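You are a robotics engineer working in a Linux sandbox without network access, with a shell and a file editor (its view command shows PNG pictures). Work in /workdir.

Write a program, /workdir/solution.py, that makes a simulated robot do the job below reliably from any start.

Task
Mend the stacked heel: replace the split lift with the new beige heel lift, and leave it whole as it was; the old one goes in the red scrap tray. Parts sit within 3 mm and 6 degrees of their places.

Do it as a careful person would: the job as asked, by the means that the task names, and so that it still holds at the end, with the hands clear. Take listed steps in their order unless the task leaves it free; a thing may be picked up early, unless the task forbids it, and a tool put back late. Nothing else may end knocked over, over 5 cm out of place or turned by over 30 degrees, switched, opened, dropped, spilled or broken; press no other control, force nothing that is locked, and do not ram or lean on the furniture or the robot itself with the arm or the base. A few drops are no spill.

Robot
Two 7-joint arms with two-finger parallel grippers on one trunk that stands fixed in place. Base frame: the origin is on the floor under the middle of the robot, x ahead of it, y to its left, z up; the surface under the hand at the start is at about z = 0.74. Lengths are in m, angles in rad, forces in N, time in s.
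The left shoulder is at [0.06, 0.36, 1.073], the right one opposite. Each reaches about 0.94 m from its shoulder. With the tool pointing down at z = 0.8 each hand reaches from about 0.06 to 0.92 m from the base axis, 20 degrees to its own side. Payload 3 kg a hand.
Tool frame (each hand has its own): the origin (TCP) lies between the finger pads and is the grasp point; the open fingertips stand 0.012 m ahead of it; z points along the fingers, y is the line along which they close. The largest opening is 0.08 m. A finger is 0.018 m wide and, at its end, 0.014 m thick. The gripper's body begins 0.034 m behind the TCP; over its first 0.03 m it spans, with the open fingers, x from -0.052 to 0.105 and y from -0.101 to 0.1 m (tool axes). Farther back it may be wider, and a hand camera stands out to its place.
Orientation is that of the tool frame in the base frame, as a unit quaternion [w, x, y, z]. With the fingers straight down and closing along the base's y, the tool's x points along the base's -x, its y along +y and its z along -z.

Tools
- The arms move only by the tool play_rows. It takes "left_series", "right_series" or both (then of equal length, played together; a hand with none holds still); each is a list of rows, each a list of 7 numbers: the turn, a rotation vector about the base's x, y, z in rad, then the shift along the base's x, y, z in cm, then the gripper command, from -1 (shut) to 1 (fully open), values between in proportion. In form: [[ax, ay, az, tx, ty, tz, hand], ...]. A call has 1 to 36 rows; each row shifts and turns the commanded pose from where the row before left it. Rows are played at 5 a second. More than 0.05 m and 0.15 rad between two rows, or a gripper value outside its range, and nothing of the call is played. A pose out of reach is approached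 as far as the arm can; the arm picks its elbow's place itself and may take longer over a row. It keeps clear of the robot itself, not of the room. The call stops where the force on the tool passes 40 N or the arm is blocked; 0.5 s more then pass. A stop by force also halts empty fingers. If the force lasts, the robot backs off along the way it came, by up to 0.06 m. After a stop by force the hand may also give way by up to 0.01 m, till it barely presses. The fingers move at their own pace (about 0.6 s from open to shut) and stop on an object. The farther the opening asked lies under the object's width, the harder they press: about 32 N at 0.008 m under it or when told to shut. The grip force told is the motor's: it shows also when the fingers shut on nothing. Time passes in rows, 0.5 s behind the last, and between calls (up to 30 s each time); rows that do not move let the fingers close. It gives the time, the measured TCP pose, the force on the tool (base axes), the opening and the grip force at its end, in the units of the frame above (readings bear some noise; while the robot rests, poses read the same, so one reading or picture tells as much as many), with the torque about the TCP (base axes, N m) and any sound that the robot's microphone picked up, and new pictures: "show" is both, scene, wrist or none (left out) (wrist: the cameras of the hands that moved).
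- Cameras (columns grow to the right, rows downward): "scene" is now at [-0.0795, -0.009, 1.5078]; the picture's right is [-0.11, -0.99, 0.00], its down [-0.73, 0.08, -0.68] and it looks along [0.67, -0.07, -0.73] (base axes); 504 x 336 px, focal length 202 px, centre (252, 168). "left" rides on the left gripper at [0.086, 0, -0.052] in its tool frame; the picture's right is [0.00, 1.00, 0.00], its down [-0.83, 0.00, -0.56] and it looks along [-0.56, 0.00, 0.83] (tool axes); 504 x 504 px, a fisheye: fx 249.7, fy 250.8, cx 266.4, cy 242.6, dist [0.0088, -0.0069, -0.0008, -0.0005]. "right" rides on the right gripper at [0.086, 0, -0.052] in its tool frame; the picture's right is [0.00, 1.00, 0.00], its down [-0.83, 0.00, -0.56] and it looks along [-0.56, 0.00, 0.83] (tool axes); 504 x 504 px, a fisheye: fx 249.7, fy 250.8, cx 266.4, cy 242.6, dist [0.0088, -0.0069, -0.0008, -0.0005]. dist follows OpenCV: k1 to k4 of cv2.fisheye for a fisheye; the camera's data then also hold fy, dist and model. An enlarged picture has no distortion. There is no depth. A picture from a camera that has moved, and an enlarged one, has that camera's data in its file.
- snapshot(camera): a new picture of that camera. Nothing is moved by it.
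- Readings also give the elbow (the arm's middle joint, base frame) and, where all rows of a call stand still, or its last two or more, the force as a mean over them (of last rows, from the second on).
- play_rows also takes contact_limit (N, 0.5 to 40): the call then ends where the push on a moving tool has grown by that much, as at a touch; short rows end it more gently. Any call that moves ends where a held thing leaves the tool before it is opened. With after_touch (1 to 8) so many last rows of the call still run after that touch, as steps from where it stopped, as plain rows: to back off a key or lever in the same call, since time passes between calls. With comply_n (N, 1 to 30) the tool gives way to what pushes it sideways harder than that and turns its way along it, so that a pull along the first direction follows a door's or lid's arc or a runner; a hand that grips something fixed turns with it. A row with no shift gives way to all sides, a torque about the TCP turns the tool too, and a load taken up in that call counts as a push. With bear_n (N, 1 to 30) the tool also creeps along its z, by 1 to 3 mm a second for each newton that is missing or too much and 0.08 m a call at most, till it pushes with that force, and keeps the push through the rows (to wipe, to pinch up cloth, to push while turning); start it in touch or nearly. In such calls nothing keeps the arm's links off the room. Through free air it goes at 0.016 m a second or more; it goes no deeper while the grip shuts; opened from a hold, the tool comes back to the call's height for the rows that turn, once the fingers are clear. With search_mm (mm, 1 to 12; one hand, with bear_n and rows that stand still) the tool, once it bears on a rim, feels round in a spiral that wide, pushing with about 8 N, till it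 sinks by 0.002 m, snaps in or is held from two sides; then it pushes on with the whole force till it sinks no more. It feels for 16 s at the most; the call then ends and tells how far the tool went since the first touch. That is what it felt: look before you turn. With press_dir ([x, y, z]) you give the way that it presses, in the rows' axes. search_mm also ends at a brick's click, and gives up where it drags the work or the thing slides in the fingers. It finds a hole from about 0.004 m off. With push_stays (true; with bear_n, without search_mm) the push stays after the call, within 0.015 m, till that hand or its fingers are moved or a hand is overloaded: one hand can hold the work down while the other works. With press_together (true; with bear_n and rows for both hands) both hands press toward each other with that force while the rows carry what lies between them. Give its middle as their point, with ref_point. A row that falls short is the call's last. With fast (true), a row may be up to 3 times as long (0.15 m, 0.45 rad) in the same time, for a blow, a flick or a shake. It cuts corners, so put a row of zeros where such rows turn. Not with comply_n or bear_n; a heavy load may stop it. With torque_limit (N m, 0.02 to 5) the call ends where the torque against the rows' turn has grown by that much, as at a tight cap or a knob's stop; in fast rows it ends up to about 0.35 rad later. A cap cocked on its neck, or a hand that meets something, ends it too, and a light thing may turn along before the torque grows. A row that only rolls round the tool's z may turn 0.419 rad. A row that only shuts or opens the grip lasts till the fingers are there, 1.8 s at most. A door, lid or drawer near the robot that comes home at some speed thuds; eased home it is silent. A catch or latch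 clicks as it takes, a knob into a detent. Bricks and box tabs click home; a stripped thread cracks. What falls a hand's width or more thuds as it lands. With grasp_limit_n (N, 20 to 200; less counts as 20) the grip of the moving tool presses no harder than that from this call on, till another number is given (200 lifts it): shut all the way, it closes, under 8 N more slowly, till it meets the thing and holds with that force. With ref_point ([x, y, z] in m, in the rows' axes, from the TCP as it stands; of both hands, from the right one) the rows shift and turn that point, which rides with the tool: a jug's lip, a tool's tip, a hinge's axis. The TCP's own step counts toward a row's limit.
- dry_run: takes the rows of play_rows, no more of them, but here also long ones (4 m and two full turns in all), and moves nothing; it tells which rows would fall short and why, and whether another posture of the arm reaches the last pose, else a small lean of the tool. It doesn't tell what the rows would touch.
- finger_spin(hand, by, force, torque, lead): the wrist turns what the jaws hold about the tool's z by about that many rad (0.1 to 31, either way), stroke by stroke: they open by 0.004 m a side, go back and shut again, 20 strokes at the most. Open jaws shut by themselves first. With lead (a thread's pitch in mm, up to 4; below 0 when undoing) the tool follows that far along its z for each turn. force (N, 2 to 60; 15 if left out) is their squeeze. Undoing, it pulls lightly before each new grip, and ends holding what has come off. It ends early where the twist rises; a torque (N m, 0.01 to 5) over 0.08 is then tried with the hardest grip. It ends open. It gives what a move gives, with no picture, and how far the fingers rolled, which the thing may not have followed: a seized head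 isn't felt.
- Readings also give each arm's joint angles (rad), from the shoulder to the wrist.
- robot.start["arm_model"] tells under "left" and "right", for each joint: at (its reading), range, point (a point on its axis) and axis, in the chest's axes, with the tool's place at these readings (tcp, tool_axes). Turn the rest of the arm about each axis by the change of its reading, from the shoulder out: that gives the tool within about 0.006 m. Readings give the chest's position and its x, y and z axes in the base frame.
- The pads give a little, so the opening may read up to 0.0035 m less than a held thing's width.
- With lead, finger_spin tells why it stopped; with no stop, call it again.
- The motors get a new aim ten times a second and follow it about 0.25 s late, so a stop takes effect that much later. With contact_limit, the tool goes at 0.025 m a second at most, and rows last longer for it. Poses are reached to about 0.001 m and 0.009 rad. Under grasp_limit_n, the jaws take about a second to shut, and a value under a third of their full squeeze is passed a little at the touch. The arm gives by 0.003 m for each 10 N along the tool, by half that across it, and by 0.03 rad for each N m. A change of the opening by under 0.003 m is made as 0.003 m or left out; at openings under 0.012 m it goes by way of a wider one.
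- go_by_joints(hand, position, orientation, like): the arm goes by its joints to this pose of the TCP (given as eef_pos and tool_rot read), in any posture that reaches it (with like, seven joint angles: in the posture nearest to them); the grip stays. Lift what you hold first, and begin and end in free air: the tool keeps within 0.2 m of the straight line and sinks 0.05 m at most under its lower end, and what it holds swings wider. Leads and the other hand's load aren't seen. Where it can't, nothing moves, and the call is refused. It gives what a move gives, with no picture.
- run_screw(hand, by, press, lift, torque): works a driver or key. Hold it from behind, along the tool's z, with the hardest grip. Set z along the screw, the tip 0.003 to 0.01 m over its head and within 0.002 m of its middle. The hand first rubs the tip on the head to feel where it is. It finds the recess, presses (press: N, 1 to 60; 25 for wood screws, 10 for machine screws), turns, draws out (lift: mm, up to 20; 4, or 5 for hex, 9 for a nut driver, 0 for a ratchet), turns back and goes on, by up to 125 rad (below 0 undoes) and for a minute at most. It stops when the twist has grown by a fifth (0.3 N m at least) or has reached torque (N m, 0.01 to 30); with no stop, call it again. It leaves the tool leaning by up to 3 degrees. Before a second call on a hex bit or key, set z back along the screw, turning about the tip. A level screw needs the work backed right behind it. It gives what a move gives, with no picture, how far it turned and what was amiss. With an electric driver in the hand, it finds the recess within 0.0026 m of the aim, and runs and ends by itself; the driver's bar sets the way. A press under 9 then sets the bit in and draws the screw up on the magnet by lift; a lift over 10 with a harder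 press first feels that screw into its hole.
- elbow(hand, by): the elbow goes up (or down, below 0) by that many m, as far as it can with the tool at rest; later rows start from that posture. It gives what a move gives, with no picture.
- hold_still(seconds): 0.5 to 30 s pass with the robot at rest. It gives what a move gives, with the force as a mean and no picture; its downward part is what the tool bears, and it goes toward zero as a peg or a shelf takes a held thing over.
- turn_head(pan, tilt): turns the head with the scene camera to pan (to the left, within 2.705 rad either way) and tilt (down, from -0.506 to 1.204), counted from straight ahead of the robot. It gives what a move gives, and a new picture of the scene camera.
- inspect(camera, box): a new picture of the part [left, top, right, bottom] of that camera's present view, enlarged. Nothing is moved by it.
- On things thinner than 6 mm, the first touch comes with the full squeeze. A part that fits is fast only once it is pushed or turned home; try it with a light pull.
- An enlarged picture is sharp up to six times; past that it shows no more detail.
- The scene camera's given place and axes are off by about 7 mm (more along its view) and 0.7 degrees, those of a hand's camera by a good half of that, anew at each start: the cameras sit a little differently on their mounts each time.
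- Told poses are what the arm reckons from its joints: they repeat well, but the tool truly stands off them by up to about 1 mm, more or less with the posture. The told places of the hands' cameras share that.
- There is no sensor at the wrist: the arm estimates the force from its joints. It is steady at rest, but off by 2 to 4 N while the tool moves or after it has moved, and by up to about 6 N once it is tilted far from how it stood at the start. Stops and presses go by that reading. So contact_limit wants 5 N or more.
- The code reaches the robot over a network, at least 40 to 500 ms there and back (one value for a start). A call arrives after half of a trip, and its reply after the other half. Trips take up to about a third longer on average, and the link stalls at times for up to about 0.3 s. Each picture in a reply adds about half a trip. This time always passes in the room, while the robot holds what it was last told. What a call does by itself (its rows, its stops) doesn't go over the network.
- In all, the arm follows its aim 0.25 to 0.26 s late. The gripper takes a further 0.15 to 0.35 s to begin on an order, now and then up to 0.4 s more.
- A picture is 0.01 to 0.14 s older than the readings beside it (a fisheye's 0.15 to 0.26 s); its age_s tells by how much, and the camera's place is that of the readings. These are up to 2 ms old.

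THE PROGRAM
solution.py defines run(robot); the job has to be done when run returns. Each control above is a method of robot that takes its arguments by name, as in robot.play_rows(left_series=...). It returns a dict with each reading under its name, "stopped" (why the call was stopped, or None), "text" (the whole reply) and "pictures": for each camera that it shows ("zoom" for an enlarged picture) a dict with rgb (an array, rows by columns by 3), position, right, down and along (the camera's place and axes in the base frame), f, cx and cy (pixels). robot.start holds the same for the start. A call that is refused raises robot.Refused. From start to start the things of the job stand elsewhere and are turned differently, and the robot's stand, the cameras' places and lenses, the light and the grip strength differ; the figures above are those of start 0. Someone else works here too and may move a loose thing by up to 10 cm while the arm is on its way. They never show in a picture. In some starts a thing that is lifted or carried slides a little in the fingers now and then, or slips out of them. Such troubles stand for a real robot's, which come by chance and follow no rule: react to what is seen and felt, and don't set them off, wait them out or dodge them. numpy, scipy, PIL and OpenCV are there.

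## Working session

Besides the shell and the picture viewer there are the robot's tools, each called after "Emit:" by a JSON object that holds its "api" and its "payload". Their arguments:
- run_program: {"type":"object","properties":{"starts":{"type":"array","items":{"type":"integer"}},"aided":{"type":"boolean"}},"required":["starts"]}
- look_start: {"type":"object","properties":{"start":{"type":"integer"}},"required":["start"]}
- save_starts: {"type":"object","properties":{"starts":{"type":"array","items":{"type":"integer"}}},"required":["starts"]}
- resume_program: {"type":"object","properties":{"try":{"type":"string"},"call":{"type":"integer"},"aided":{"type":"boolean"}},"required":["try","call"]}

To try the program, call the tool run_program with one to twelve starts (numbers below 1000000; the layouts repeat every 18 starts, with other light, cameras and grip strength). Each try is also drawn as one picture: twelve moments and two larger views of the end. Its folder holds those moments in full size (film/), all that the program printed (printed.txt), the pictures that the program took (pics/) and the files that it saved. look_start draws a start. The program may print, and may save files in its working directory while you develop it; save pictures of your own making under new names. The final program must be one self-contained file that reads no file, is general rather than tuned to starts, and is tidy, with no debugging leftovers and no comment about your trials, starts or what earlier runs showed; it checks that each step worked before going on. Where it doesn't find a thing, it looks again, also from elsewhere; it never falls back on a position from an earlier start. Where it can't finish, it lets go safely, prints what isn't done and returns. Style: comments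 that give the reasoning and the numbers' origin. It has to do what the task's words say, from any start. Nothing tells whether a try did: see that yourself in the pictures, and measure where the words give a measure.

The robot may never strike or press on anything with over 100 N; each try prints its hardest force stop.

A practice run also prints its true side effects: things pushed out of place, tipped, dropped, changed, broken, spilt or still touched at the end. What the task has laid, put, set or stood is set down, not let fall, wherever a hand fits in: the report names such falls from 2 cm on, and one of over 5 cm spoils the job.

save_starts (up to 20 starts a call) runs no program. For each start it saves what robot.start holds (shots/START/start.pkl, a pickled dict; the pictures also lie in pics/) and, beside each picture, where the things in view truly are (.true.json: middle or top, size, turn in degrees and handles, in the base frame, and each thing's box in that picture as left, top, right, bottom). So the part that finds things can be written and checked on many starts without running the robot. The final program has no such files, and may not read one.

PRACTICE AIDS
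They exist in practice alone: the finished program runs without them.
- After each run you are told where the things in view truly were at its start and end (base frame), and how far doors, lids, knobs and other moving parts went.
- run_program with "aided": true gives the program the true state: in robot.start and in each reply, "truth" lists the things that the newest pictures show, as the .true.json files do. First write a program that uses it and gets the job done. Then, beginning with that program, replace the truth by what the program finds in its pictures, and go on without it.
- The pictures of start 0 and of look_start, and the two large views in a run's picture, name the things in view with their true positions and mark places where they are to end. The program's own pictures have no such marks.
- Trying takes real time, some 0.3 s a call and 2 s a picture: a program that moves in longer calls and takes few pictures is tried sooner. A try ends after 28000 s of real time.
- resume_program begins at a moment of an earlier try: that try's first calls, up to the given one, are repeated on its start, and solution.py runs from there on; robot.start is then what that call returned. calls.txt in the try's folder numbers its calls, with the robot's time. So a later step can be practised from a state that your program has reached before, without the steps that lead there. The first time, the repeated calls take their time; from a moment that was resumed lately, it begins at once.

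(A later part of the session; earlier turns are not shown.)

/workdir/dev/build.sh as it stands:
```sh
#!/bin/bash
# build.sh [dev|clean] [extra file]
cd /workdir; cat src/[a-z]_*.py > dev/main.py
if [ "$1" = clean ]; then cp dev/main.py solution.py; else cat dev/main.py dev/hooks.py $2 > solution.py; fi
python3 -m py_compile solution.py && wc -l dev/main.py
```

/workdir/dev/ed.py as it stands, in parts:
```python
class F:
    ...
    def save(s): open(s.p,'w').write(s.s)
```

Emit:
{"api": "run_program", "payload": {"starts": [54,55,56,57,58,59,60,61,62,63,64,65], "aided": false}}

```text
start 54: the program ran to its end; ended at 499 s after 236 calls; force stops 1, the hardest at 40 N; side effects: none; picture: runs/043_start54/film.png
truly, at the start (base frame, m): heel lift middle [0.542, 0.104, 0.744], turned 50.0 degrees; heel lift middle [0.57, 0.02, 0.852], turned 0.0 degrees; heel lift middle [0.57, 0.02, 0.86], turned 0.0 degrees; heel lift middle [0.57, 0.02, 0.868], turned 0.0 degrees; rubber top piece middle [0.57, 0.02, 0.876], turned 0.0 degrees; split lift middle [0.57, 0.02, 0.844], turned 0.0 degrees; red scrap tray top [0.79, -0.13, 0.744], turned 0.0 degrees; heel leaflet middle [0.574, 0.298, 0.873], turned 11.0 degrees; scrap tray middle [0.79, -0.13, 0.755], turned 0.0 degrees
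truly, at the end (base frame, m): heel lift middle [0.571, 0.021, 0.844], turned 0.0 degrees; heel lift middle [0.571, 0.02, 0.852], turned 0.0 degrees; heel lift middle [0.571, 0.02, 0.86], turned 0.0 degrees; heel lift middle [0.57, 0.021, 0.868], turned 0.0 degrees; rubber top piece middle [0.57, 0.02, 0.876], turned 0.0 degrees; split lift middle [0.79, -0.125, 0.748], turned 78.0 degrees; red scrap tray top [0.79, -0.13, 0.744], turned 0.0 degrees; heel leaflet middle [0.574, 0.298, 0.873], turned 11.0 degrees; scrap tray middle [0.79, -0.13, 0.755], turned 0.0 degrees
The heel is mended and the split lift lies in the scrap tray.

start 55: the program ran to its end; ended at 462 s after 208 calls; force stops 0; side effects: none; picture: runs/043_start55/film.png
truly, at the start (base frame, m): heel lift middle [0.474, -0.152, 0.744], turned 30.0 degrees; heel lift middle [0.57, -0.08, 0.852], turned 0.0 degrees; heel lift middle [0.57, -0.08, 0.86], turned 0.0 degrees; heel lift middle [0.57, -0.08, 0.868], turned 0.0 degrees; rubber top piece middle [0.57, -0.08, 0.876], turned 0.0 degrees; split lift middle [0.57, -0.08, 0.844], turned 0.0 degrees; red scrap tray top [0.79, -0.23, 0.744], turned 0.0 degrees; heel leaflet middle [0.586, 0.127, 0.873], turned -10.0 degrees; scrap tray middle [0.79, -0.23, 0.755], turned 0.0 degrees
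truly, at the end (base frame, m): heel lift middle [0.571, -0.08, 0.844], turned 0.0 degrees; heel lift middle [0.57, -0.079, 0.852], turned 0.0 degrees; heel lift middle [0.571, -0.079, 0.86], turned 0.0 degrees; heel lift middle [0.57, -0.079, 0.868], turned 0.0 degrees; rubber top piece middle [0.57, -0.08, 0.876], turned 0.0 degrees; split lift middle [0.789, -0.228, 0.748], turned 77.0 degrees; red scrap tray top [0.79, -0.23, 0.744], turned 0.0 degrees; heel leaflet middle [0.586, 0.127, 0.873], turned -10.0 degrees; scrap tray middle [0.79, -0.23, 0.755], turned 0.0 degrees
The heel is mended and the split lift lies in the scrap tray.

start 56: the program ran to its end; ended at 445 s after 230 calls; force stops 0; side effects: none; picture: runs/043_start56/film.png
truly, at the start (base frame, m): heel lift middle [0.643, -0.066, 0.744], turned -154.0 degrees; heel lift middle [0.62, 0.02, 0.852], turned 0.0 degrees; heel lift middle [0.62, 0.02, 0.86], turned 0.0 degrees; heel lift middle [0.62, 0.02, 0.868], turned 0.0 degrees; rubber top piece middle [0.62, 0.02, 0.876], turned 0.0 degrees; split lift middle [0.62, 0.02, 0.844], turned 0.0 degrees; red scrap tray top [0.84, -0.13, 0.744], turned 0.0 degrees; heel leaflet middle [0.595, 0.251, 0.873], turned -16.0 degrees
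truly, at the end (base frame, m): heel lift middle [0.621, 0.021, 0.844], turned 0.0 degrees; heel lift middle [0.621, 0.02, 0.852], turned 0.0 degrees; heel lift middle [0.62, 0.021, 0.86], turned 0.0 degrees; heel lift middle [0.621, 0.02, 0.868], turned 0.0 degrees; rubber top piece middle [0.62, 0.02, 0.876], turned 1.0 degrees; split lift middle [0.838, -0.126, 0.748], turned 77.0 degrees; red scrap tray top [0.836, -0.129, 0.744], turned 0.0 degrees; heel leaflet middle [0.595, 0.251, 0.873], turned -16.0 degrees; scrap tray middle [0.836, -0.129, 0.755], turned 0.0 degrees
The heel is mended and the split lift lies in the scrap tray.

start 57: the program ran to its end; ended at 442 s after 222 calls; force stops 0; side effects: none; picture: runs/043_start57/film.png
truly, at the start (base frame, m): heel lift middle [0.478, -0.02, 0.744], turned -113.0 degrees; heel lift middle [0.57, 0.02, 0.852], turned 0.0 degrees; heel lift middle [0.57, 0.02, 0.86], turned 0.0 degrees; heel lift middle [0.57, 0.02, 0.868], turned 0.0 degrees; rubber top piece middle [0.57, 0.02, 0.876], turned 0.0 degrees; split lift middle [0.57, 0.02, 0.844], turned 0.0 degrees; red scrap tray top [0.79, -0.13, 0.744], turned 0.0 degrees; heel leaflet middle [0.595, 0.212, 0.873], turned 3.0 degrees; scrap tray middle [0.79, -0.13, 0.755], turned 0.0 degrees
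truly, at the end (base frame, m): heel lift middle [0.57, 0.021, 0.844], turned 0.0 degrees; heel lift middle [0.571, 0.021, 0.852], turned 0.0 degrees; heel lift middle [0.571, 0.02, 0.86], turned 1.0 degrees; heel lift middle [0.57, 0.02, 0.868], turned 0.0 degrees; rubber top piece middle [0.57, 0.02, 0.876], turned 0.0 degrees; split lift middle [0.792, -0.128, 0.748], turned 78.0 degrees; red scrap tray top [0.79, -0.13, 0.744], turned 0.0 degrees; heel leaflet middle [0.595, 0.212, 0.873], turned 3.0 degrees; scrap tray middle [0.79, -0.13, 0.755], turned 0.0 degrees
The heel is mended and the split lift lies in the scrap tray.

start 58: the program ran to its end; ended at 388 s after 214 calls; force stops 0; side effects: none; picture: runs/043_start58/film.png
truly, at the start (base frame, m): heel lift middle [0.505, 0.011, 0.744], turned -20.0 degrees; heel lift middle [0.62, 0.07, 0.852], turned 0.0 degrees; heel lift middle [0.62, 0.07, 0.86], turned 0.0 degrees; heel lift middle [0.62, 0.07, 0.868], turned 0.0 degrees; rubber top piece middle [0.62, 0.07, 0.876], turned 0.0 degrees; split lift middle [0.62, 0.07, 0.844], turned 0.0 degrees; red scrap tray top [0.84, -0.08, 0.744], turned 0.0 degrees; heel leaflet middle [0.706, 0.334, 0.873], turned -12.0 degrees
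truly, at the end (base frame, m): heel lift middle [0.621, 0.07, 0.844], turned 0.0 degrees; heel lift middle [0.62, 0.07, 0.852], turned 1.0 degrees; heel lift middle [0.619, 0.07, 0.86], turned 0.0 degrees; heel lift middle [0.621, 0.07, 0.868], turned -1.0 degrees; rubber top piece middle [0.62, 0.07, 0.876], turned -1.0 degrees; split lift middle [0.84, -0.078, 0.748], turned 76.0 degrees; red scrap tray top [0.835, -0.079, 0.744], turned 0.0 degrees; heel leaflet middle [0.706, 0.334, 0.873], turned -12.0 degrees; scrap tray middle [0.835, -0.079, 0.755], turned 0.0 degrees
The heel is mended and the split lift lies in the scrap tray.

start 59: the program ran to its end; ended at 471 s after 231 calls; force stops 0; side effects: none; picture: runs/043_start59/film.png
truly, at the start (base frame, m): heel lift middle [0.467, -0.049, 0.744], turned 123.0 degrees; heel lift middle [0.57, 0.02, 0.852], turned 0.0 degrees; heel lift middle [0.57, 0.02, 0.86], turned 0.0 degrees; heel lift middle [0.57, 0.02, 0.868], turned 0.0 degrees; rubber top piece middle [0.57, 0.02, 0.876], turned 0.0 degrees; split lift middle [0.57, 0.02, 0.844], turned 0.0 degrees; red scrap tray top [0.79, -0.13, 0.744], turned 0.0 degrees; heel leaflet middle [0.515, 0.234, 0.873], turned 10.0 degrees; scrap tray middle [0.79, -0.13, 0.755], turned 0.0 degrees
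truly, at the end (base frame, m): heel lift middle [0.57, 0.02, 0.844], turned 1.0 degrees; heel lift middle [0.571, 0.02, 0.852], turned 0.0 degrees; heel lift middle [0.571, 0.021, 0.86], turned 0.0 degrees; heel lift middle [0.571, 0.02, 0.868], turned 1.0 degrees; rubber top piece middle [0.57, 0.02, 0.876], turned 0.0 degrees; split lift middle [0.792, -0.129, 0.748], turned 78.0 degrees; red scrap tray top [0.79, -0.13, 0.744], turned 0.0 degrees; heel leaflet middle [0.515, 0.234, 0.873], turned 10.0 degrees; scrap tray middle [0.79, -0.13, 0.755], turned 0.0 degrees
The brown lift isn't where it was.
The heel is mended and the split lift lies in the scrap tray.

start 60: the program ran to its end; ended at 473 s after 213 calls; force stops 0; side effects: none; picture: runs/043_start60/film.png
truly, at the start (base frame, m): heel lift middle [0.379, 0.026, 0.744], turned -40.0 degrees; heel lift middle [0.62, 0.07, 0.852], turned 0.0 degrees; heel lift middle [0.62, 0.07, 0.86], turned 0.0 degrees; heel lift middle [0.62, 0.07, 0.868], turned 0.0 degrees; rubber top piece middle [0.62, 0.07, 0.876], turned 0.0 degrees; split lift middle [0.62, 0.07, 0.844], turned 0.0 degrees; red scrap tray top [0.84, -0.08, 0.744], turned 0.0 degrees; heel leaflet middle [0.577, 0.229, 0.873], turned 0.0 degrees; scrap tray middle [0.84, -0.08, 0.755], turned 0.0 degrees
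truly, at the end (base frame, m): heel lift middle [0.62, 0.07, 0.844], turned 0.0 degrees; heel lift middle [0.62, 0.07, 0.852], turned 0.0 degrees; heel lift middle [0.621, 0.07, 0.86], turned 0.0 degrees; heel lift middle [0.62, 0.07, 0.868], turned 0.0 degrees; rubber top piece middle [0.62, 0.07, 0.876], turned 0.0 degrees; split lift middle [0.841, -0.078, 0.748], turned 76.0 degrees; red scrap tray top [0.837, -0.079, 0.744], turned 0.0 degrees; heel leaflet middle [0.577, 0.229, 0.873], turned 0.0 degrees; scrap tray middle [0.837, -0.079, 0.755], turned 0.0 degrees
The heel is mended and the split lift lies in the scrap tray.

start 61: the program ran to its end; ended at 476 s after 251 calls; force stops 0; side effects: none; picture: runs/043_start61/film.png
truly, at the start (base frame, m): heel lift middle [0.456, 0.087, 0.744], turned 131.0 degrees; heel lift middle [0.57, 0.02, 0.852], turned 0.0 degrees; heel lift middle [0.57, 0.02, 0.86], turned 0.0 degrees; heel lift middle [0.57, 0.02, 0.868], turned 0.0 degrees; rubber top piece middle [0.57, 0.02, 0.876], turned 0.0 degrees; split lift middle [0.57, 0.02, 0.844], turned 0.0 degrees; red scrap tray top [0.79, -0.13, 0.744], turned 0.0 degrees; heel leaflet middle [0.635, 0.31, 0.873], turned -4.0 degrees; scrap tray middle [0.79, -0.13, 0.755], turned 0.0 degrees
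truly, at the end (base frame, m): heel lift middle [0.571, 0.021, 0.844], turned 0.0 degrees; heel lift middle [0.571, 0.02, 0.852], turned 0.0 degrees; heel lift middle [0.571, 0.02, 0.86], turned 0.0 degrees; heel lift middle [0.57, 0.021, 0.868], turned 0.0 degrees; rubber top piece middle [0.57, 0.02, 0.876], turned 0.0 degrees; split lift middle [0.79, -0.13, 0.748], turned -12.0 degrees; red scrap tray top [0.79, -0.13, 0.744], turned 0.0 degrees; heel leaflet middle [0.635, 0.31, 0.873], turned -4.0 degrees; scrap tray middle [0.79, -0.13, 0.755], turned 0.0 degrees
The split lift slipped out of the fingers.
The new beige lift slipped out of the fingers.
The heel is mended and the split lift lies in the scrap tray.

start 62: the program ran to its end; ended at 388 s after 209 calls; force stops 0; side effects: none; picture: runs/043_start62/film.png
truly, at the start (base frame, m): heel lift middle [0.457, 0.044, 0.744], turned -139.0 degrees; heel lift middle [0.57, 0.02, 0.852], turned 0.0 degrees; heel lift middle [0.57, 0.02, 0.86], turned 0.0 degrees; heel lift middle [0.57, 0.02, 0.868], turned 0.0 degrees; rubber top piece middle [0.57, 0.02, 0.876], turned 0.0 degrees; split lift middle [0.57, 0.02, 0.844], turned 0.0 degrees; red scrap tray top [0.79, -0.13, 0.744], turned 0.0 degrees; heel leaflet middle [0.665, 0.231, 0.873], turned -7.0 degrees
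truly, at the end (base frame, m): heel lift middle [0.571, 0.02, 0.844], turned 0.0 degrees; heel lift middle [0.571, 0.02, 0.852], turned -1.0 degrees; heel lift middle [0.57, 0.019, 0.86], turned 0.0 degrees; heel lift middle [0.571, 0.02, 0.868], turned 0.0 degrees; rubber top piece middle [0.57, 0.02, 0.876], turned 0.0 degrees; split lift middle [0.789, -0.129, 0.748], turned 77.0 degrees; red scrap tray top [0.79, -0.13, 0.744], turned 0.0 degrees; heel leaflet middle [0.665, 0.231, 0.873], turned -7.0 degrees; scrap tray middle [0.79, -0.13, 0.755], turned 0.0 degrees
The heel is mended and the split lift lies in the scrap tray.

start 63: the program ran to its end; ended at 574 s after 298 calls; force stops 1, the hardest at 40 N; side effects: none; picture: runs/043_start63/film.png
truly, at the start (base frame, m): heel lift middle [0.345, -0.019, 0.744], turned -116.0 degrees; heel lift middle [0.57, 0.02, 0.852], turned 0.0 degrees; heel lift middle [0.57, 0.02, 0.86], turned 0.0 degrees; heel lift middle [0.57, 0.02, 0.868], turned 0.0 degrees; rubber top piece middle [0.57, 0.02, 0.876], turned 0.0 degrees; split lift middle [0.57, 0.02, 0.844], turned 0.0 degrees; red scrap tray top [0.79, -0.13, 0.744], turned 0.0 degrees; heel leaflet middle [0.578, 0.175, 0.873], turned 0.0 degrees; scrap tray middle [0.79, -0.13, 0.755], turned 0.0 degrees
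truly, at the end (base frame, m): heel lift middle [0.57, 0.02, 0.844], turned 0.0 degrees; heel lift middle [0.57, 0.02, 0.852], turned 0.0 degrees; heel lift middle [0.57, 0.02, 0.86], turned 0.0 degrees; heel lift middle [0.569, 0.021, 0.868], turned 0.0 degrees; rubber top piece middle [0.57, 0.02, 0.876], turned 0.0 degrees; split lift middle [0.79, -0.125, 0.748], turned 78.0 degrees; red scrap tray top [0.79, -0.13, 0.744], turned 0.0 degrees; heel leaflet middle [0.578, 0.175, 0.873], turned 0.0 degrees; scrap tray middle [0.79, -0.13, 0.755], turned 0.0 degrees
The rubber top piece slipped out of the fingers.
The red lift slipped out of the fingers.
The new beige lift slipped out of the fingers.
The top piece lies upside down; turning it over.
The heel is mended and the split lift lies in the scrap tray.

start 64: the program ran to its end; ended at 394 s after 209 calls; force stops 0; side effects: none; picture: runs/043_start64/film.png
truly, at the start (base frame, m): heel lift middle [0.336, 0.11, 0.744], turned 173.0 degrees; heel lift middle [0.57, 0.07, 0.852], turned 0.0 degrees; heel lift middle [0.57, 0.07, 0.86], turned 0.0 degrees; heel lift middle [0.57, 0.07, 0.868], turned 0.0 degrees; rubber top piece middle [0.57, 0.07, 0.876], turned 0.0 degrees; split lift middle [0.57, 0.07, 0.844], turned 0.0 degrees; red scrap tray top [0.79, -0.08, 0.744], turned 0.0 degrees; heel leaflet middle [0.678, 0.33, 0.873], turned -14.0 degrees
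truly, at the end (base frame, m): heel lift middle [0.57, 0.07, 0.844], turned 0.0 degrees; heel lift middle [0.57, 0.071, 0.852], turned 1.0 degrees; heel lift middle [0.57, 0.07, 0.86], turned 0.0 degrees; heel lift middle [0.57, 0.07, 0.868], turned 0.0 degrees; rubber top piece middle [0.57, 0.07, 0.876], turned 0.0 degrees; split lift middle [0.792, -0.08, 0.748], turned 77.0 degrees; red scrap tray top [0.79, -0.08, 0.744], turned 0.0 degrees; heel leaflet middle [0.678, 0.33, 0.873], turned -14.0 degrees; scrap tray middle [0.79, -0.08, 0.755], turned 0.0 degrees
The heel is mended and the split lift lies in the scrap tray.

start 65: the program ran to its end; ended at 435 s after 241 calls; force stops 0; side effects: none; picture: runs/043_start65/film.png
truly, at the start (base frame, m): heel lift middle [0.519, 0.158, 0.744], turned -84.0 degrees; heel lift middle [0.62, 0.07, 0.852], turned 0.0 degrees; heel lift middle [0.62, 0.07, 0.86], turned 0.0 degrees; heel lift middle [0.62, 0.07, 0.868], turned 0.0 degrees; rubber top piece middle [0.62, 0.07, 0.876], turned 0.0 degrees; split lift middle [0.62, 0.07, 0.844], turned 0.0 degrees; red scrap tray top [0.84, -0.08, 0.744], turned 0.0 degrees; heel leaflet middle [0.686, 0.343, 0.873], turned 3.0 degrees
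truly, at the end (base frame, m): heel lift middle [0.621, 0.07, 0.844], turned 0.0 degrees; heel lift middle [0.62, 0.071, 0.852], turned 0.0 degrees; heel lift middle [0.62, 0.071, 0.86], turned 0.0 degrees; heel lift middle [0.62, 0.07, 0.868], turned 0.0 degrees; rubber top piece middle [0.62, 0.07, 0.876], turned 0.0 degrees; split lift middle [0.84, -0.079, 0.748], turned 77.0 degrees; red scrap tray top [0.836, -0.079, 0.744], turned 0.0 degrees; heel leaflet middle [0.686, 0.343, 0.873], turned 3.0 degrees; scrap tray middle [0.836, -0.079, 0.755], turned 0.0 degrees
The cream lift slipped out of the fingers.
The heel is mended and the split lift lies in the scrap tray.
```

View /workdir/runs/043_start63/film.png

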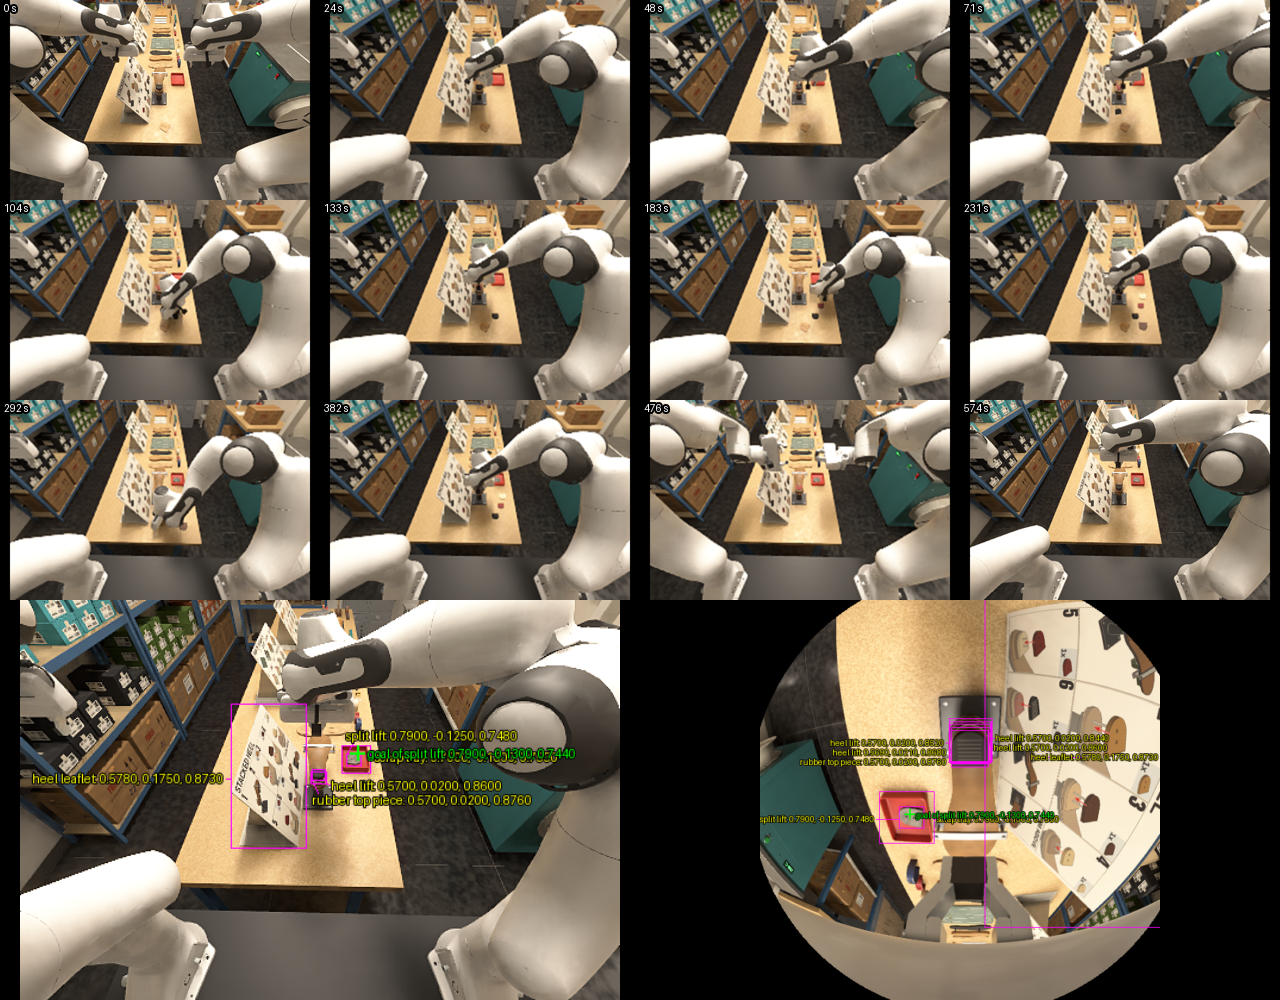

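```bash
cd /workdir && ls runs/043_start63 runs/043_start63/film; ls runs/043_start63/pics | tail -8
```

```text
runs/043_start63:
calls.txt
film
film.png
pics
printed.txt
solution.py

runs/043_start63/film:
00_0s.png
01_24s.png
02_48s.png
03_71s.png
04_104s.png
05_133s.png
06_183s.png
07_231s.png
08_292s.png
09_382s.png
10_476s.png
11_574s.png
310_zoom.json
310_zoom.png
314_zoom.json
314_zoom.png
321_zoom.json
321_zoom.png
329_zoom.json
329_zoom.png
```

```bash
cd /workdir && cat > dev/last.py <<'EOF'
import sys,glob,re
from PIL import Image, ImageDraw
ds=sorted(glob.glob('/workdir/runs/%s_*'%sys.argv[1]),key=lambda d:int(re.findall(r'\d+',d)[-1]))
W=250; im=Image.new('RGB',(W*6,W*((len(ds)+5)//6)))
for i,d in enumerate(ds):
    f=sorted(glob.glob(d+'/pics/*_zoom.png'),key=lambda p:int(p.split('/')[-1].split('_')[0]))[-1]
    t=Image.open(f).convert('RGB').resize((W,W),Image.LANCZOS); ImageDraw.Draw(t).text((4,4),d.split('_')[-1],fill=(255,0,255)); im.paste(t,(W*(i%6),W*(i//6)))
im.save('/tmp/last.png')
EOF
python3 dev/last.py 043
```

```text
(no output)
```

View /tmp/last.png

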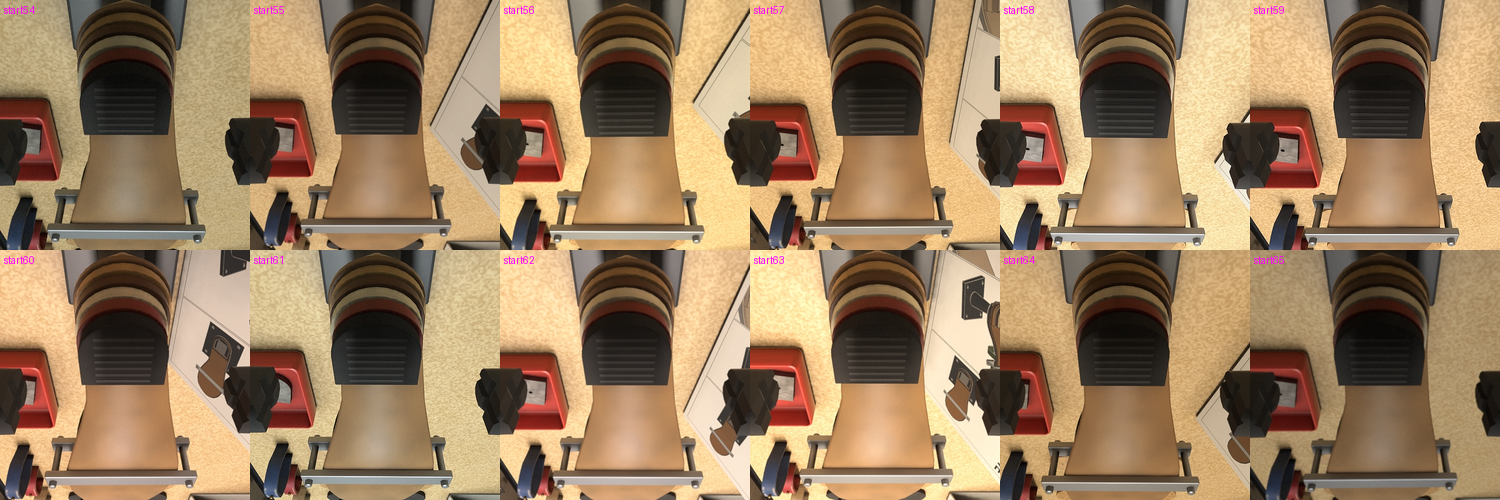

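Emit:
{"api": "run_program", "payload": {"starts": [66,67,68,69,70,71,104729,250013,377771,512345,733001,987654], "aided": false}}

```text
start 66: the program ran to its end; ended at 458 s after 240 calls; force stops 0; side effects: none; picture: runs/044_start66/film.png
truly, at the start (base frame, m): heel lift middle [0.436, -0.006, 0.744], turned 41.0 degrees; heel lift middle [0.57, 0.02, 0.852], turned 0.0 degrees; heel lift middle [0.57, 0.02, 0.86], turned 0.0 degrees; heel lift middle [0.57, 0.02, 0.868], turned 0.0 degrees; rubber top piece middle [0.57, 0.02, 0.876], turned 0.0 degrees; split lift middle [0.57, 0.02, 0.844], turned 0.0 degrees; red scrap tray top [0.79, -0.13, 0.744], turned 0.0 degrees; heel leaflet middle [0.492, 0.279, 0.873], turned 8.0 degrees; scrap tray middle [0.79, -0.13, 0.755], turned 0.0 degrees
truly, at the end (base frame, m): heel lift middle [0.57, 0.02, 0.844], turned 0.0 degrees; heel lift middle [0.57, 0.02, 0.852], turned 0.0 degrees; heel lift middle [0.57, 0.02, 0.86], turned 1.0 degrees; heel lift middle [0.571, 0.021, 0.868], turned 0.0 degrees; rubber top piece middle [0.57, 0.02, 0.876], turned 0.0 degrees; split lift middle [0.792, -0.127, 0.748], turned 79.0 degrees; red scrap tray top [0.79, -0.13, 0.744], turned 0.0 degrees; heel leaflet middle [0.492, 0.279, 0.873], turned 8.0 degrees; scrap tray middle [0.79, -0.13, 0.755], turned 0.0 degrees
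The new beige lift slipped out of the fingers.
The heel is mended and the split lift lies in the scrap tray.

start 67: the program ran to its end; ended at 405 s after 213 calls; force stops 0; side effects: none; picture: runs/044_start67/film.png
truly, at the start (base frame, m): heel lift middle [0.469, -0.103, 0.744], turned -24.0 degrees; heel lift middle [0.62, 0.02, 0.852], turned 0.0 degrees; heel lift middle [0.62, 0.02, 0.86], turned 0.0 degrees; heel lift middle [0.62, 0.02, 0.868], turned 0.0 degrees; rubber top piece middle [0.62, 0.02, 0.876], turned 0.0 degrees; split lift middle [0.62, 0.02, 0.844], turned 0.0 degrees; red scrap tray top [0.84, -0.13, 0.744], turned 0.0 degrees; heel leaflet middle [0.578, 0.265, 0.873], turned -16.0 degrees
truly, at the end (base frame, m): heel lift middle [0.621, 0.021, 0.844], turned 0.0 degrees; heel lift middle [0.62, 0.02, 0.852], turned 0.0 degrees; heel lift middle [0.621, 0.02, 0.86], turned -1.0 degrees; heel lift middle [0.62, 0.021, 0.868], turned 0.0 degrees; rubber top piece middle [0.62, 0.02, 0.876], turned 0.0 degrees; split lift middle [0.84, -0.126, 0.748], turned 77.0 degrees; red scrap tray top [0.837, -0.128, 0.744], turned 0.0 degrees; heel leaflet middle [0.578, 0.265, 0.873], turned -16.0 degrees; scrap tray middle [0.837, -0.128, 0.755], turned 0.0 degrees
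The heel is mended and the split lift lies in the scrap tray.

start 68: the program ran to its end; ended at 404 s after 210 calls; force stops 0; side effects: none; picture: runs/044_start68/film.png
truly, at the start (base frame, m): heel lift middle [0.373, 0.123, 0.744], turned 61.0 degrees; heel lift middle [0.57, 0.12, 0.852], turned 0.0 degrees; heel lift middle [0.57, 0.12, 0.86], turned 0.0 degrees; heel lift middle [0.57, 0.12, 0.868], turned 0.0 degrees; rubber top piece middle [0.57, 0.12, 0.876], turned 0.0 degrees; split lift middle [0.57, 0.12, 0.844], turned 0.0 degrees; red scrap tray top [0.79, -0.03, 0.744], turned 0.0 degrees; heel leaflet middle [0.653, 0.372, 0.873], turned -17.0 degrees; scrap tray middle [0.79, -0.03, 0.755], turned 0.0 degrees
truly, at the end (base frame, m): heel lift middle [0.57, 0.12, 0.844], turned 0.0 degrees; heel lift middle [0.57, 0.12, 0.852], turned 0.0 degrees; heel lift middle [0.571, 0.121, 0.86], turned 0.0 degrees; heel lift middle [0.57, 0.12, 0.868], turned 0.0 degrees; rubber top piece middle [0.57, 0.12, 0.876], turned 1.0 degrees; split lift middle [0.791, -0.028, 0.748], turned 78.0 degrees; red scrap tray top [0.79, -0.03, 0.744], turned 0.0 degrees; heel leaflet middle [0.653, 0.372, 0.873], turned -17.0 degrees; scrap tray middle [0.79, -0.03, 0.755], turned 0.0 degrees
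The heel is mended and the split lift lies in the scrap tray.

start 69: the program ran to its end; ended at 510 s after 275 calls; force stops 0; side effects: none; picture: runs/044_start69/film.png
truly, at the start (base frame, m): heel lift middle [0.63, -0.032, 0.744], turned -137.0 degrees; heel lift middle [0.62, 0.07, 0.852], turned 0.0 degrees; heel lift middle [0.62, 0.07, 0.86], turned 0.0 degrees; heel lift middle [0.62, 0.07, 0.868], turned 0.0 degrees; rubber top piece middle [0.62, 0.07, 0.876], turned 0.0 degrees; split lift middle [0.62, 0.07, 0.844], turned 0.0 degrees; red scrap tray top [0.84, -0.08, 0.744], turned 0.0 degrees; heel leaflet middle [0.685, 0.359, 0.873], turned 8.0 degrees; scrap tray middle [0.84, -0.08, 0.755], turned 0.0 degrees
truly, at the end (base frame, m): heel lift middle [0.621, 0.071, 0.844], turned 0.0 degrees; heel lift middle [0.62, 0.07, 0.852], turned 0.0 degrees; heel lift middle [0.62, 0.07, 0.86], turned 0.0 degrees; heel lift middle [0.62, 0.07, 0.868], turned 1.0 degrees; rubber top piece middle [0.62, 0.07, 0.876], turned 1.0 degrees; split lift middle [0.838, -0.078, 0.748], turned 78.0 degrees; red scrap tray top [0.836, -0.079, 0.744], turned 0.0 degrees; heel leaflet middle [0.685, 0.359, 0.873], turned 8.0 degrees; scrap tray middle [0.836, -0.079, 0.755], turned 0.0 degrees
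The new beige lift isn't where it was.
The new beige lift slipped out of the fingers.
The heel is mended and the split lift lies in the scrap tray.

start 70: the program ran to its end; ended at 412 s after 211 calls; force stops 0; side effects: none; picture: runs/044_start70/film.png
truly, at the start (base frame, m): heel lift middle [0.426, 0.005, 0.744], turned -154.0 degrees; heel lift middle [0.57, 0.02, 0.852], turned 0.0 degrees; heel lift middle [0.57, 0.02, 0.86], turned 0.0 degrees; heel lift middle [0.57, 0.02, 0.868], turned 0.0 degrees; rubber top piece middle [0.57, 0.02, 0.876], turned 0.0 degrees; split lift middle [0.57, 0.02, 0.844], turned 0.0 degrees; red scrap tray top [0.79, -0.13, 0.744], turned 0.0 degrees; heel leaflet middle [0.694, 0.268, 0.873], turned -11.0 degrees
truly, at the end (base frame, m): heel lift middle [0.571, 0.021, 0.844], turned 0.0 degrees; heel lift middle [0.57, 0.02, 0.852], turned 0.0 degrees; heel lift middle [0.571, 0.021, 0.86], turned 0.0 degrees; heel lift middle [0.57, 0.021, 0.868], turned 0.0 degrees; rubber top piece middle [0.57, 0.02, 0.876], turned 0.0 degrees; split lift middle [0.791, -0.129, 0.748], turned 78.0 degrees; red scrap tray top [0.79, -0.13, 0.744], turned 0.0 degrees; heel leaflet middle [0.694, 0.268, 0.873], turned -11.0 degrees; scrap tray middle [0.79, -0.13, 0.755], turned 0.0 degrees
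The heel is mended and the split lift lies in the scrap tray.

start 71: the program ran to its end; ended at 479 s after 231 calls; force stops 0; side effects: none; picture: runs/044_start71/film.png
truly, at the start (base frame, m): heel lift middle [0.474, 0.087, 0.744], turned 168.0 degrees; heel lift middle [0.57, 0.02, 0.852], turned 0.0 degrees; heel lift middle [0.57, 0.02, 0.86], turned 0.0 degrees; heel lift middle [0.57, 0.02, 0.868], turned 0.0 degrees; rubber top piece middle [0.57, 0.02, 0.876], turned 0.0 degrees; split lift middle [0.57, 0.02, 0.844], turned 0.0 degrees; red scrap tray top [0.79, -0.13, 0.744], turned 0.0 degrees; heel leaflet middle [0.639, 0.298, 0.873], turned 4.0 degrees; scrap tray middle [0.79, -0.13, 0.755], turned 0.0 degrees
truly, at the end (base frame, m): heel lift middle [0.57, 0.02, 0.844], turned 0.0 degrees; heel lift middle [0.57, 0.02, 0.852], turned 0.0 degrees; heel lift middle [0.57, 0.02, 0.86], turned 0.0 degrees; heel lift middle [0.57, 0.02, 0.868], turned 0.0 degrees; rubber top piece middle [0.57, 0.02, 0.876], turned 0.0 degrees; split lift middle [0.792, -0.129, 0.748], turned 79.0 degrees; red scrap tray top [0.79, -0.13, 0.744], turned 0.0 degrees; heel leaflet middle [0.639, 0.298, 0.873], turned 4.0 degrees; scrap tray middle [0.79, -0.13, 0.755], turned 0.0 degrees
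The new beige lift isn't where it was.
The heel is mended and the split lift lies in the scrap tray.

start 104729: the program ran to its end; ended at 455 s after 223 calls; force stops 0; side effects: none; picture: runs/044_start104729/film.png
truly, at the start (base frame, m): heel lift middle [0.467, -0.049, 0.744], turned 123.0 degrees; heel lift middle [0.57, 0.02, 0.852], turned 0.0 degrees; heel lift middle [0.57, 0.02, 0.86], turned 0.0 degrees; heel lift middle [0.57, 0.02, 0.868], turned 0.0 degrees; rubber top piece middle [0.57, 0.02, 0.876], turned 0.0 degrees; split lift middle [0.57, 0.02, 0.844], turned 0.0 degrees; red scrap tray top [0.79, -0.13, 0.744], turned 0.0 degrees; heel leaflet middle [0.515, 0.234, 0.873], turned 10.0 degrees
truly, at the end (base frame, m): heel lift middle [0.57, 0.021, 0.844], turned 0.0 degrees; heel lift middle [0.569, 0.021, 0.852], turned 0.0 degrees; heel lift middle [0.57, 0.02, 0.86], turned -1.0 degrees; heel lift middle [0.571, 0.021, 0.868], turned 0.0 degrees; rubber top piece middle [0.57, 0.02, 0.876], turned 0.0 degrees; split lift middle [0.791, -0.128, 0.748], turned 77.0 degrees; red scrap tray top [0.79, -0.13, 0.744], turned 0.0 degrees; heel leaflet middle [0.515, 0.234, 0.873], turned 10.0 degrees; scrap tray middle [0.79, -0.13, 0.755], turned 0.0 degrees
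The heel is mended and the split lift lies in the scrap tray.

start 250013: the program ran to its end; ended at 447 s after 248 calls; force stops 0; side effects: none; picture: runs/044_start250013/film.png
truly, at the start (base frame, m): heel lift middle [0.519, 0.158, 0.744], turned -84.0 degrees; heel lift middle [0.62, 0.07, 0.852], turned 0.0 degrees; heel lift middle [0.62, 0.07, 0.86], turned 0.0 degrees; heel lift middle [0.62, 0.07, 0.868], turned 0.0 degrees; rubber top piece middle [0.62, 0.07, 0.876], turned 0.0 degrees; split lift middle [0.62, 0.07, 0.844], turned 0.0 degrees; red scrap tray top [0.84, -0.08, 0.744], turned 0.0 degrees; heel leaflet middle [0.686, 0.343, 0.873], turned 3.0 degrees; scrap tray middle [0.84, -0.08, 0.755], turned 0.0 degrees
truly, at the end (base frame, m): heel lift middle [0.62, 0.069, 0.844], turned 0.0 degrees; heel lift middle [0.62, 0.069, 0.852], turned 0.0 degrees; heel lift middle [0.62, 0.071, 0.86], turned 0.0 degrees; heel lift middle [0.62, 0.07, 0.868], turned 0.0 degrees; rubber top piece middle [0.62, 0.07, 0.876], turned 0.0 degrees; split lift middle [0.848, -0.077, 0.748], turned 76.0 degrees; red scrap tray top [0.835, -0.079, 0.744], turned 0.0 degrees; heel leaflet middle [0.686, 0.343, 0.873], turned 3.0 degrees; scrap tray middle [0.835, -0.079, 0.755], turned 0.0 degrees
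The split lift slipped out of the fingers.
The heel is mended and the split lift lies in the scrap tray.

start 377771: the program ran to its end; ended at 415 s after 223 calls; force stops 0; side effects: none; picture: runs/044_start377771/film.png
truly, at the start (base frame, m): heel lift middle [0.467, -0.049, 0.744], turned 123.0 degrees; heel lift middle [0.57, 0.02, 0.852], turned 0.0 degrees; heel lift middle [0.57, 0.02, 0.86], turned 0.0 degrees; heel lift middle [0.57, 0.02, 0.868], turned 0.0 degrees; rubber top piece middle [0.57, 0.02, 0.876], turned 0.0 degrees; split lift middle [0.57, 0.02, 0.844], turned 0.0 degrees; red scrap tray top [0.79, -0.13, 0.744], turned 0.0 degrees; heel leaflet middle [0.515, 0.234, 0.873], turned 10.0 degrees; scrap tray middle [0.79, -0.13, 0.755], turned 0.0 degrees
truly, at the end (base frame, m): heel lift middle [0.57, 0.021, 0.844], turned 0.0 degrees; heel lift middle [0.57, 0.02, 0.852], turned 0.0 degrees; heel lift middle [0.57, 0.02, 0.86], turned 0.0 degrees; heel lift middle [0.57, 0.021, 0.868], turned 0.0 degrees; rubber top piece middle [0.57, 0.02, 0.876], turned 0.0 degrees; split lift middle [0.795, -0.126, 0.748], turned 77.0 degrees; red scrap tray top [0.79, -0.13, 0.744], turned 0.0 degrees; heel leaflet middle [0.515, 0.234, 0.873], turned 10.0 degrees; scrap tray middle [0.79, -0.13, 0.755], turned 0.0 degrees
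The heel is mended and the split lift lies in the scrap tray.

start 512345: the program ran to its end; ended at 521 s after 241 calls; force stops 0; side effects: none; picture: runs/044_start512345/film.png
truly, at the start (base frame, m): heel lift middle [0.519, 0.158, 0.744], turned -84.0 degrees; heel lift middle [0.62, 0.07, 0.852], turned 0.0 degrees; heel lift middle [0.62, 0.07, 0.86], turned 0.0 degrees; heel lift middle [0.62, 0.07, 0.868], turned 0.0 degrees; rubber top piece middle [0.62, 0.07, 0.876], turned 0.0 degrees; split lift middle [0.62, 0.07, 0.844], turned 0.0 degrees; red scrap tray top [0.84, -0.08, 0.744], turned 0.0 degrees; heel leaflet middle [0.686, 0.343, 0.873], turned 3.0 degrees
truly, at the end (base frame, m): heel lift middle [0.62, 0.07, 0.844], turned 0.0 degrees; heel lift middle [0.62, 0.071, 0.852], turned -1.0 degrees; heel lift middle [0.62, 0.07, 0.86], turned 0.0 degrees; heel lift middle [0.62, 0.071, 0.868], turned 0.0 degrees; rubber top piece middle [0.62, 0.07, 0.876], turned 0.0 degrees; split lift middle [0.849, -0.076, 0.748], turned 77.0 degrees; red scrap tray top [0.84, -0.08, 0.744], turned 0.0 degrees; heel leaflet middle [0.686, 0.343, 0.873], turned 3.0 degrees; scrap tray middle [0.84, -0.08, 0.755], turned 0.0 degrees
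The new beige lift slipped out of the fingers.
The heel is mended and the split lift lies in the scrap tray.

start 733001: the program ran to its end; ended at 409 s after 222 calls; force stops 0; side effects: none; picture: runs/044_start733001/film.png
truly, at the start (base frame, m): heel lift middle [0.467, -0.049, 0.744], turned 123.0 degrees; heel lift middle [0.57, 0.02, 0.852], turned 0.0 degrees; heel lift middle [0.57, 0.02, 0.86], turned 0.0 degrees; heel lift middle [0.57, 0.02, 0.868], turned 0.0 degrees; rubber top piece middle [0.57, 0.02, 0.876], turned 0.0 degrees; split lift middle [0.57, 0.02, 0.844], turned 0.0 degrees; red scrap tray top [0.79, -0.13, 0.744], turned 0.0 degrees; heel leaflet middle [0.515, 0.234, 0.873], turned 10.0 degrees; scrap tray middle [0.79, -0.13, 0.755], turned 0.0 degrees
truly, at the end (base frame, m): heel lift middle [0.57, 0.02, 0.844], turned 0.0 degrees; heel lift middle [0.571, 0.021, 0.852], turned -1.0 degrees; heel lift middle [0.57, 0.021, 0.86], turned 0.0 degrees; heel lift middle [0.571, 0.02, 0.868], turned 0.0 degrees; rubber top piece middle [0.57, 0.02, 0.876], turned 0.0 degrees; split lift middle [0.793, -0.126, 0.748], turned 78.0 degrees; red scrap tray top [0.79, -0.13, 0.744], turned 0.0 degrees; heel leaflet middle [0.515, 0.234, 0.873], turned 10.0 degrees; scrap tray middle [0.79, -0.13, 0.755], turned 0.0 degrees
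The heel is mended and the split lift lies in the scrap tray.

start 987654: the program ran to its end; ended at 411 s after 222 calls; force stops 1, the hardest at 40 N; side effects: none; picture: runs/044_start987654/film.png
truly, at the start (base frame, m): heel lift middle [0.436, -0.006, 0.744], turned 41.0 degrees; heel lift middle [0.57, 0.02, 0.852], turned 0.0 degrees; heel lift middle [0.57, 0.02, 0.86], turned 0.0 degrees; heel lift middle [0.57, 0.02, 0.868], turned 0.0 degrees; rubber top piece middle [0.57, 0.02, 0.876], turned 0.0 degrees; split lift middle [0.57, 0.02, 0.844], turned 0.0 degrees; red scrap tray top [0.79, -0.13, 0.744], turned 0.0 degrees; heel leaflet middle [0.492, 0.279, 0.873], turned 8.0 degrees; scrap tray middle [0.79, -0.13, 0.755], turned 0.0 degrees
truly, at the end (base frame, m): heel lift middle [0.571, 0.021, 0.844], turned 0.0 degrees; heel lift middle [0.57, 0.021, 0.852], turned 0.0 degrees; heel lift middle [0.571, 0.02, 0.86], turned 0.0 degrees; heel lift middle [0.57, 0.02, 0.868], turned 0.0 degrees; rubber top piece middle [0.57, 0.02, 0.876], turned 0.0 degrees; split lift middle [0.791, -0.129, 0.748], turned 77.0 degrees; red scrap tray top [0.79, -0.13, 0.744], turned 0.0 degrees; heel leaflet middle [0.492, 0.279, 0.873], turned 8.0 degrees; scrap tray middle [0.79, -0.13, 0.755], turned 0.0 degrees
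The cream lift slipped out of the fingers.
The heel is mended and the split lift lies in the scrap tray.
```

```bash
cd /workdir && cp solution.py /tmp/solution_clean_044.py && python3 dev/last.py 044 && dev/build.sh dev
```

```text
1588 dev/main.py
```

View /tmp/last.png

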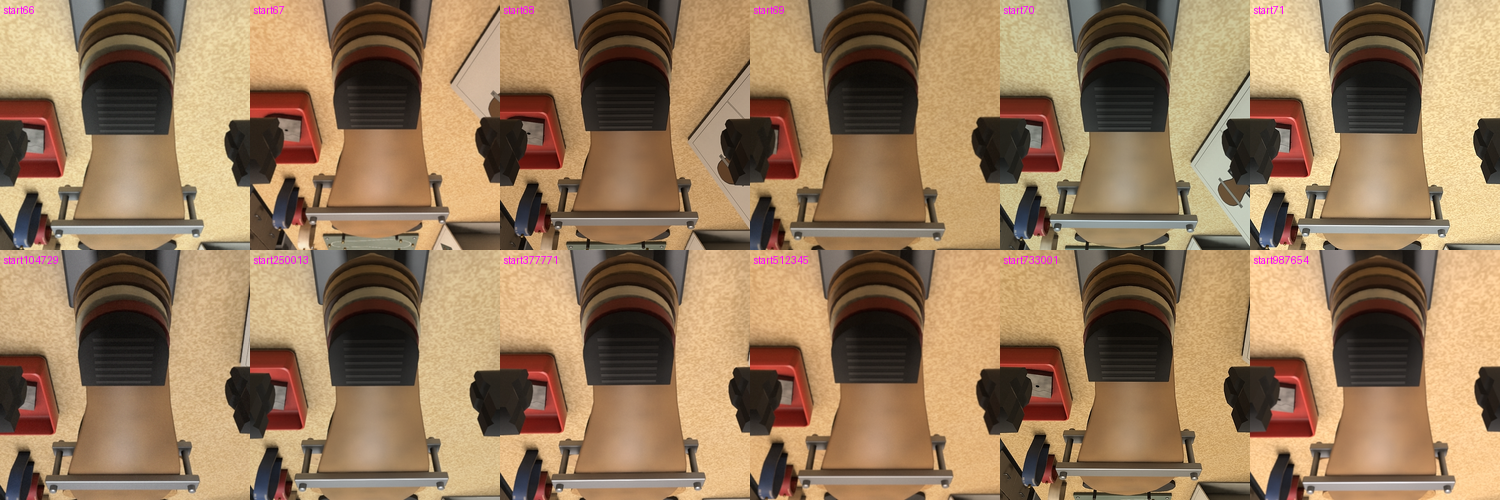

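Emit:
{"api": "run_program", "payload": {"starts": [54,63,987654], "aided": true}}

```text
start 54: the program ran to its end; ended at 506 s after 234 calls; force stops 0; side effects: none; picture: runs/045_start54/film.png
truly, at the start (base frame, m): heel lift middle [0.542, 0.104, 0.744], turned 50.0 degrees; heel lift middle [0.57, 0.02, 0.852], turned 0.0 degrees; heel lift middle [0.57, 0.02, 0.86], turned 0.0 degrees; heel lift middle [0.57, 0.02, 0.868], turned 0.0 degrees; rubber top piece middle [0.57, 0.02, 0.876], turned 0.0 degrees; split lift middle [0.57, 0.02, 0.844], turned 0.0 degrees; red scrap tray top [0.79, -0.13, 0.744], turned 0.0 degrees; heel leaflet middle [0.574, 0.298, 0.873], turned 11.0 degrees; scrap tray middle [0.79, -0.13, 0.755], turned 0.0 degrees
truly, at the end (base frame, m): heel lift middle [0.571, 0.021, 0.844], turned 1.0 degrees; heel lift middle [0.57, 0.02, 0.852], turned 0.0 degrees; heel lift middle [0.57, 0.02, 0.86], turned 0.0 degrees; heel lift middle [0.571, 0.021, 0.868], turned 0.0 degrees; rubber top piece middle [0.57, 0.02, 0.876], turned 0.0 degrees; split lift middle [0.789, -0.125, 0.748], turned 78.0 degrees; red scrap tray top [0.79, -0.13, 0.744], turned 0.0 degrees; heel leaflet middle [0.574, 0.298, 0.873], turned 11.0 degrees; scrap tray middle [0.79, -0.13, 0.755], turned 0.0 degrees
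The heel is mended and the split lift lies in the scrap tray.

start 63: the program ran to its end; ended at 442 s after 242 calls; force stops 0; side effects: none; picture: runs/045_start63/film.png
truly, at the start (base frame, m): heel lift middle [0.345, -0.019, 0.744], turned -116.0 degrees; heel lift middle [0.57, 0.02, 0.852], turned 0.0 degrees; heel lift middle [0.57, 0.02, 0.86], turned 0.0 degrees; heel lift middle [0.57, 0.02, 0.868], turned 0.0 degrees; rubber top piece middle [0.57, 0.02, 0.876], turned 0.0 degrees; split lift middle [0.57, 0.02, 0.844], turned 0.0 degrees; red scrap tray top [0.79, -0.13, 0.744], turned 0.0 degrees; heel leaflet middle [0.578, 0.175, 0.873], turned 0.0 degrees; scrap tray middle [0.79, -0.13, 0.755], turned 0.0 degrees
truly, at the end (base frame, m): heel lift middle [0.57, 0.021, 0.844], turned 0.0 degrees; heel lift middle [0.571, 0.02, 0.852], turned -1.0 degrees; heel lift middle [0.571, 0.02, 0.86], turned -1.0 degrees; heel lift middle [0.57, 0.02, 0.868], turned 0.0 degrees; rubber top piece middle [0.57, 0.02, 0.876], turned 0.0 degrees; split lift middle [0.791, -0.125, 0.748], turned 78.0 degrees; red scrap tray top [0.79, -0.13, 0.744], turned 0.0 degrees; heel leaflet middle [0.578, 0.175, 0.873], turned 0.0 degrees; scrap tray middle [0.79, -0.13, 0.755], turned 0.0 degrees
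The red lift slipped out of the fingers.
The heel is mended and the split lift lies in the scrap tray.

start 987654: the program ran to its end; ended at 468 s after 256 calls; force stops 0; side effects: none; picture: runs/045_start987654/film.png
truly, at the start (base frame, m): heel lift middle [0.436, -0.006, 0.744], turned 41.0 degrees; heel lift middle [0.57, 0.02, 0.852], turned 0.0 degrees; heel lift middle [0.57, 0.02, 0.86], turned 0.0 degrees; heel lift middle [0.57, 0.02, 0.868], turned 0.0 degrees; rubber top piece middle [0.57, 0.02, 0.876], turned 0.0 degrees; split lift middle [0.57, 0.02, 0.844], turned 0.0 degrees; red scrap tray top [0.79, -0.13, 0.744], turned 0.0 degrees; heel leaflet middle [0.492, 0.279, 0.873], turned 8.0 degrees; scrap tray middle [0.79, -0.13, 0.755], turned 0.0 degrees
truly, at the end (base frame, m): heel lift middle [0.57, 0.021, 0.844], turned 0.0 degrees; heel lift middle [0.57, 0.021, 0.852], turned 0.0 degrees; heel lift middle [0.571, 0.02, 0.86], turned 0.0 degrees; heel lift middle [0.57, 0.021, 0.868], turned 0.0 degrees; rubber top piece middle [0.57, 0.02, 0.876], turned 0.0 degrees; split lift middle [0.79, -0.127, 0.748], turned 77.0 degrees; red scrap tray top [0.79, -0.13, 0.744], turned 0.0 degrees; heel leaflet middle [0.492, 0.279, 0.873], turned 8.0 degrees; scrap tray middle [0.79, -0.13, 0.755], turned 0.0 degrees
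The rubber top piece slipped out of the fingers.
The brown lift slipped out of the fingers.
The rubber top piece slipped out of the fingers.
The heel is mended and the split lift lies in the scrap tray.
```

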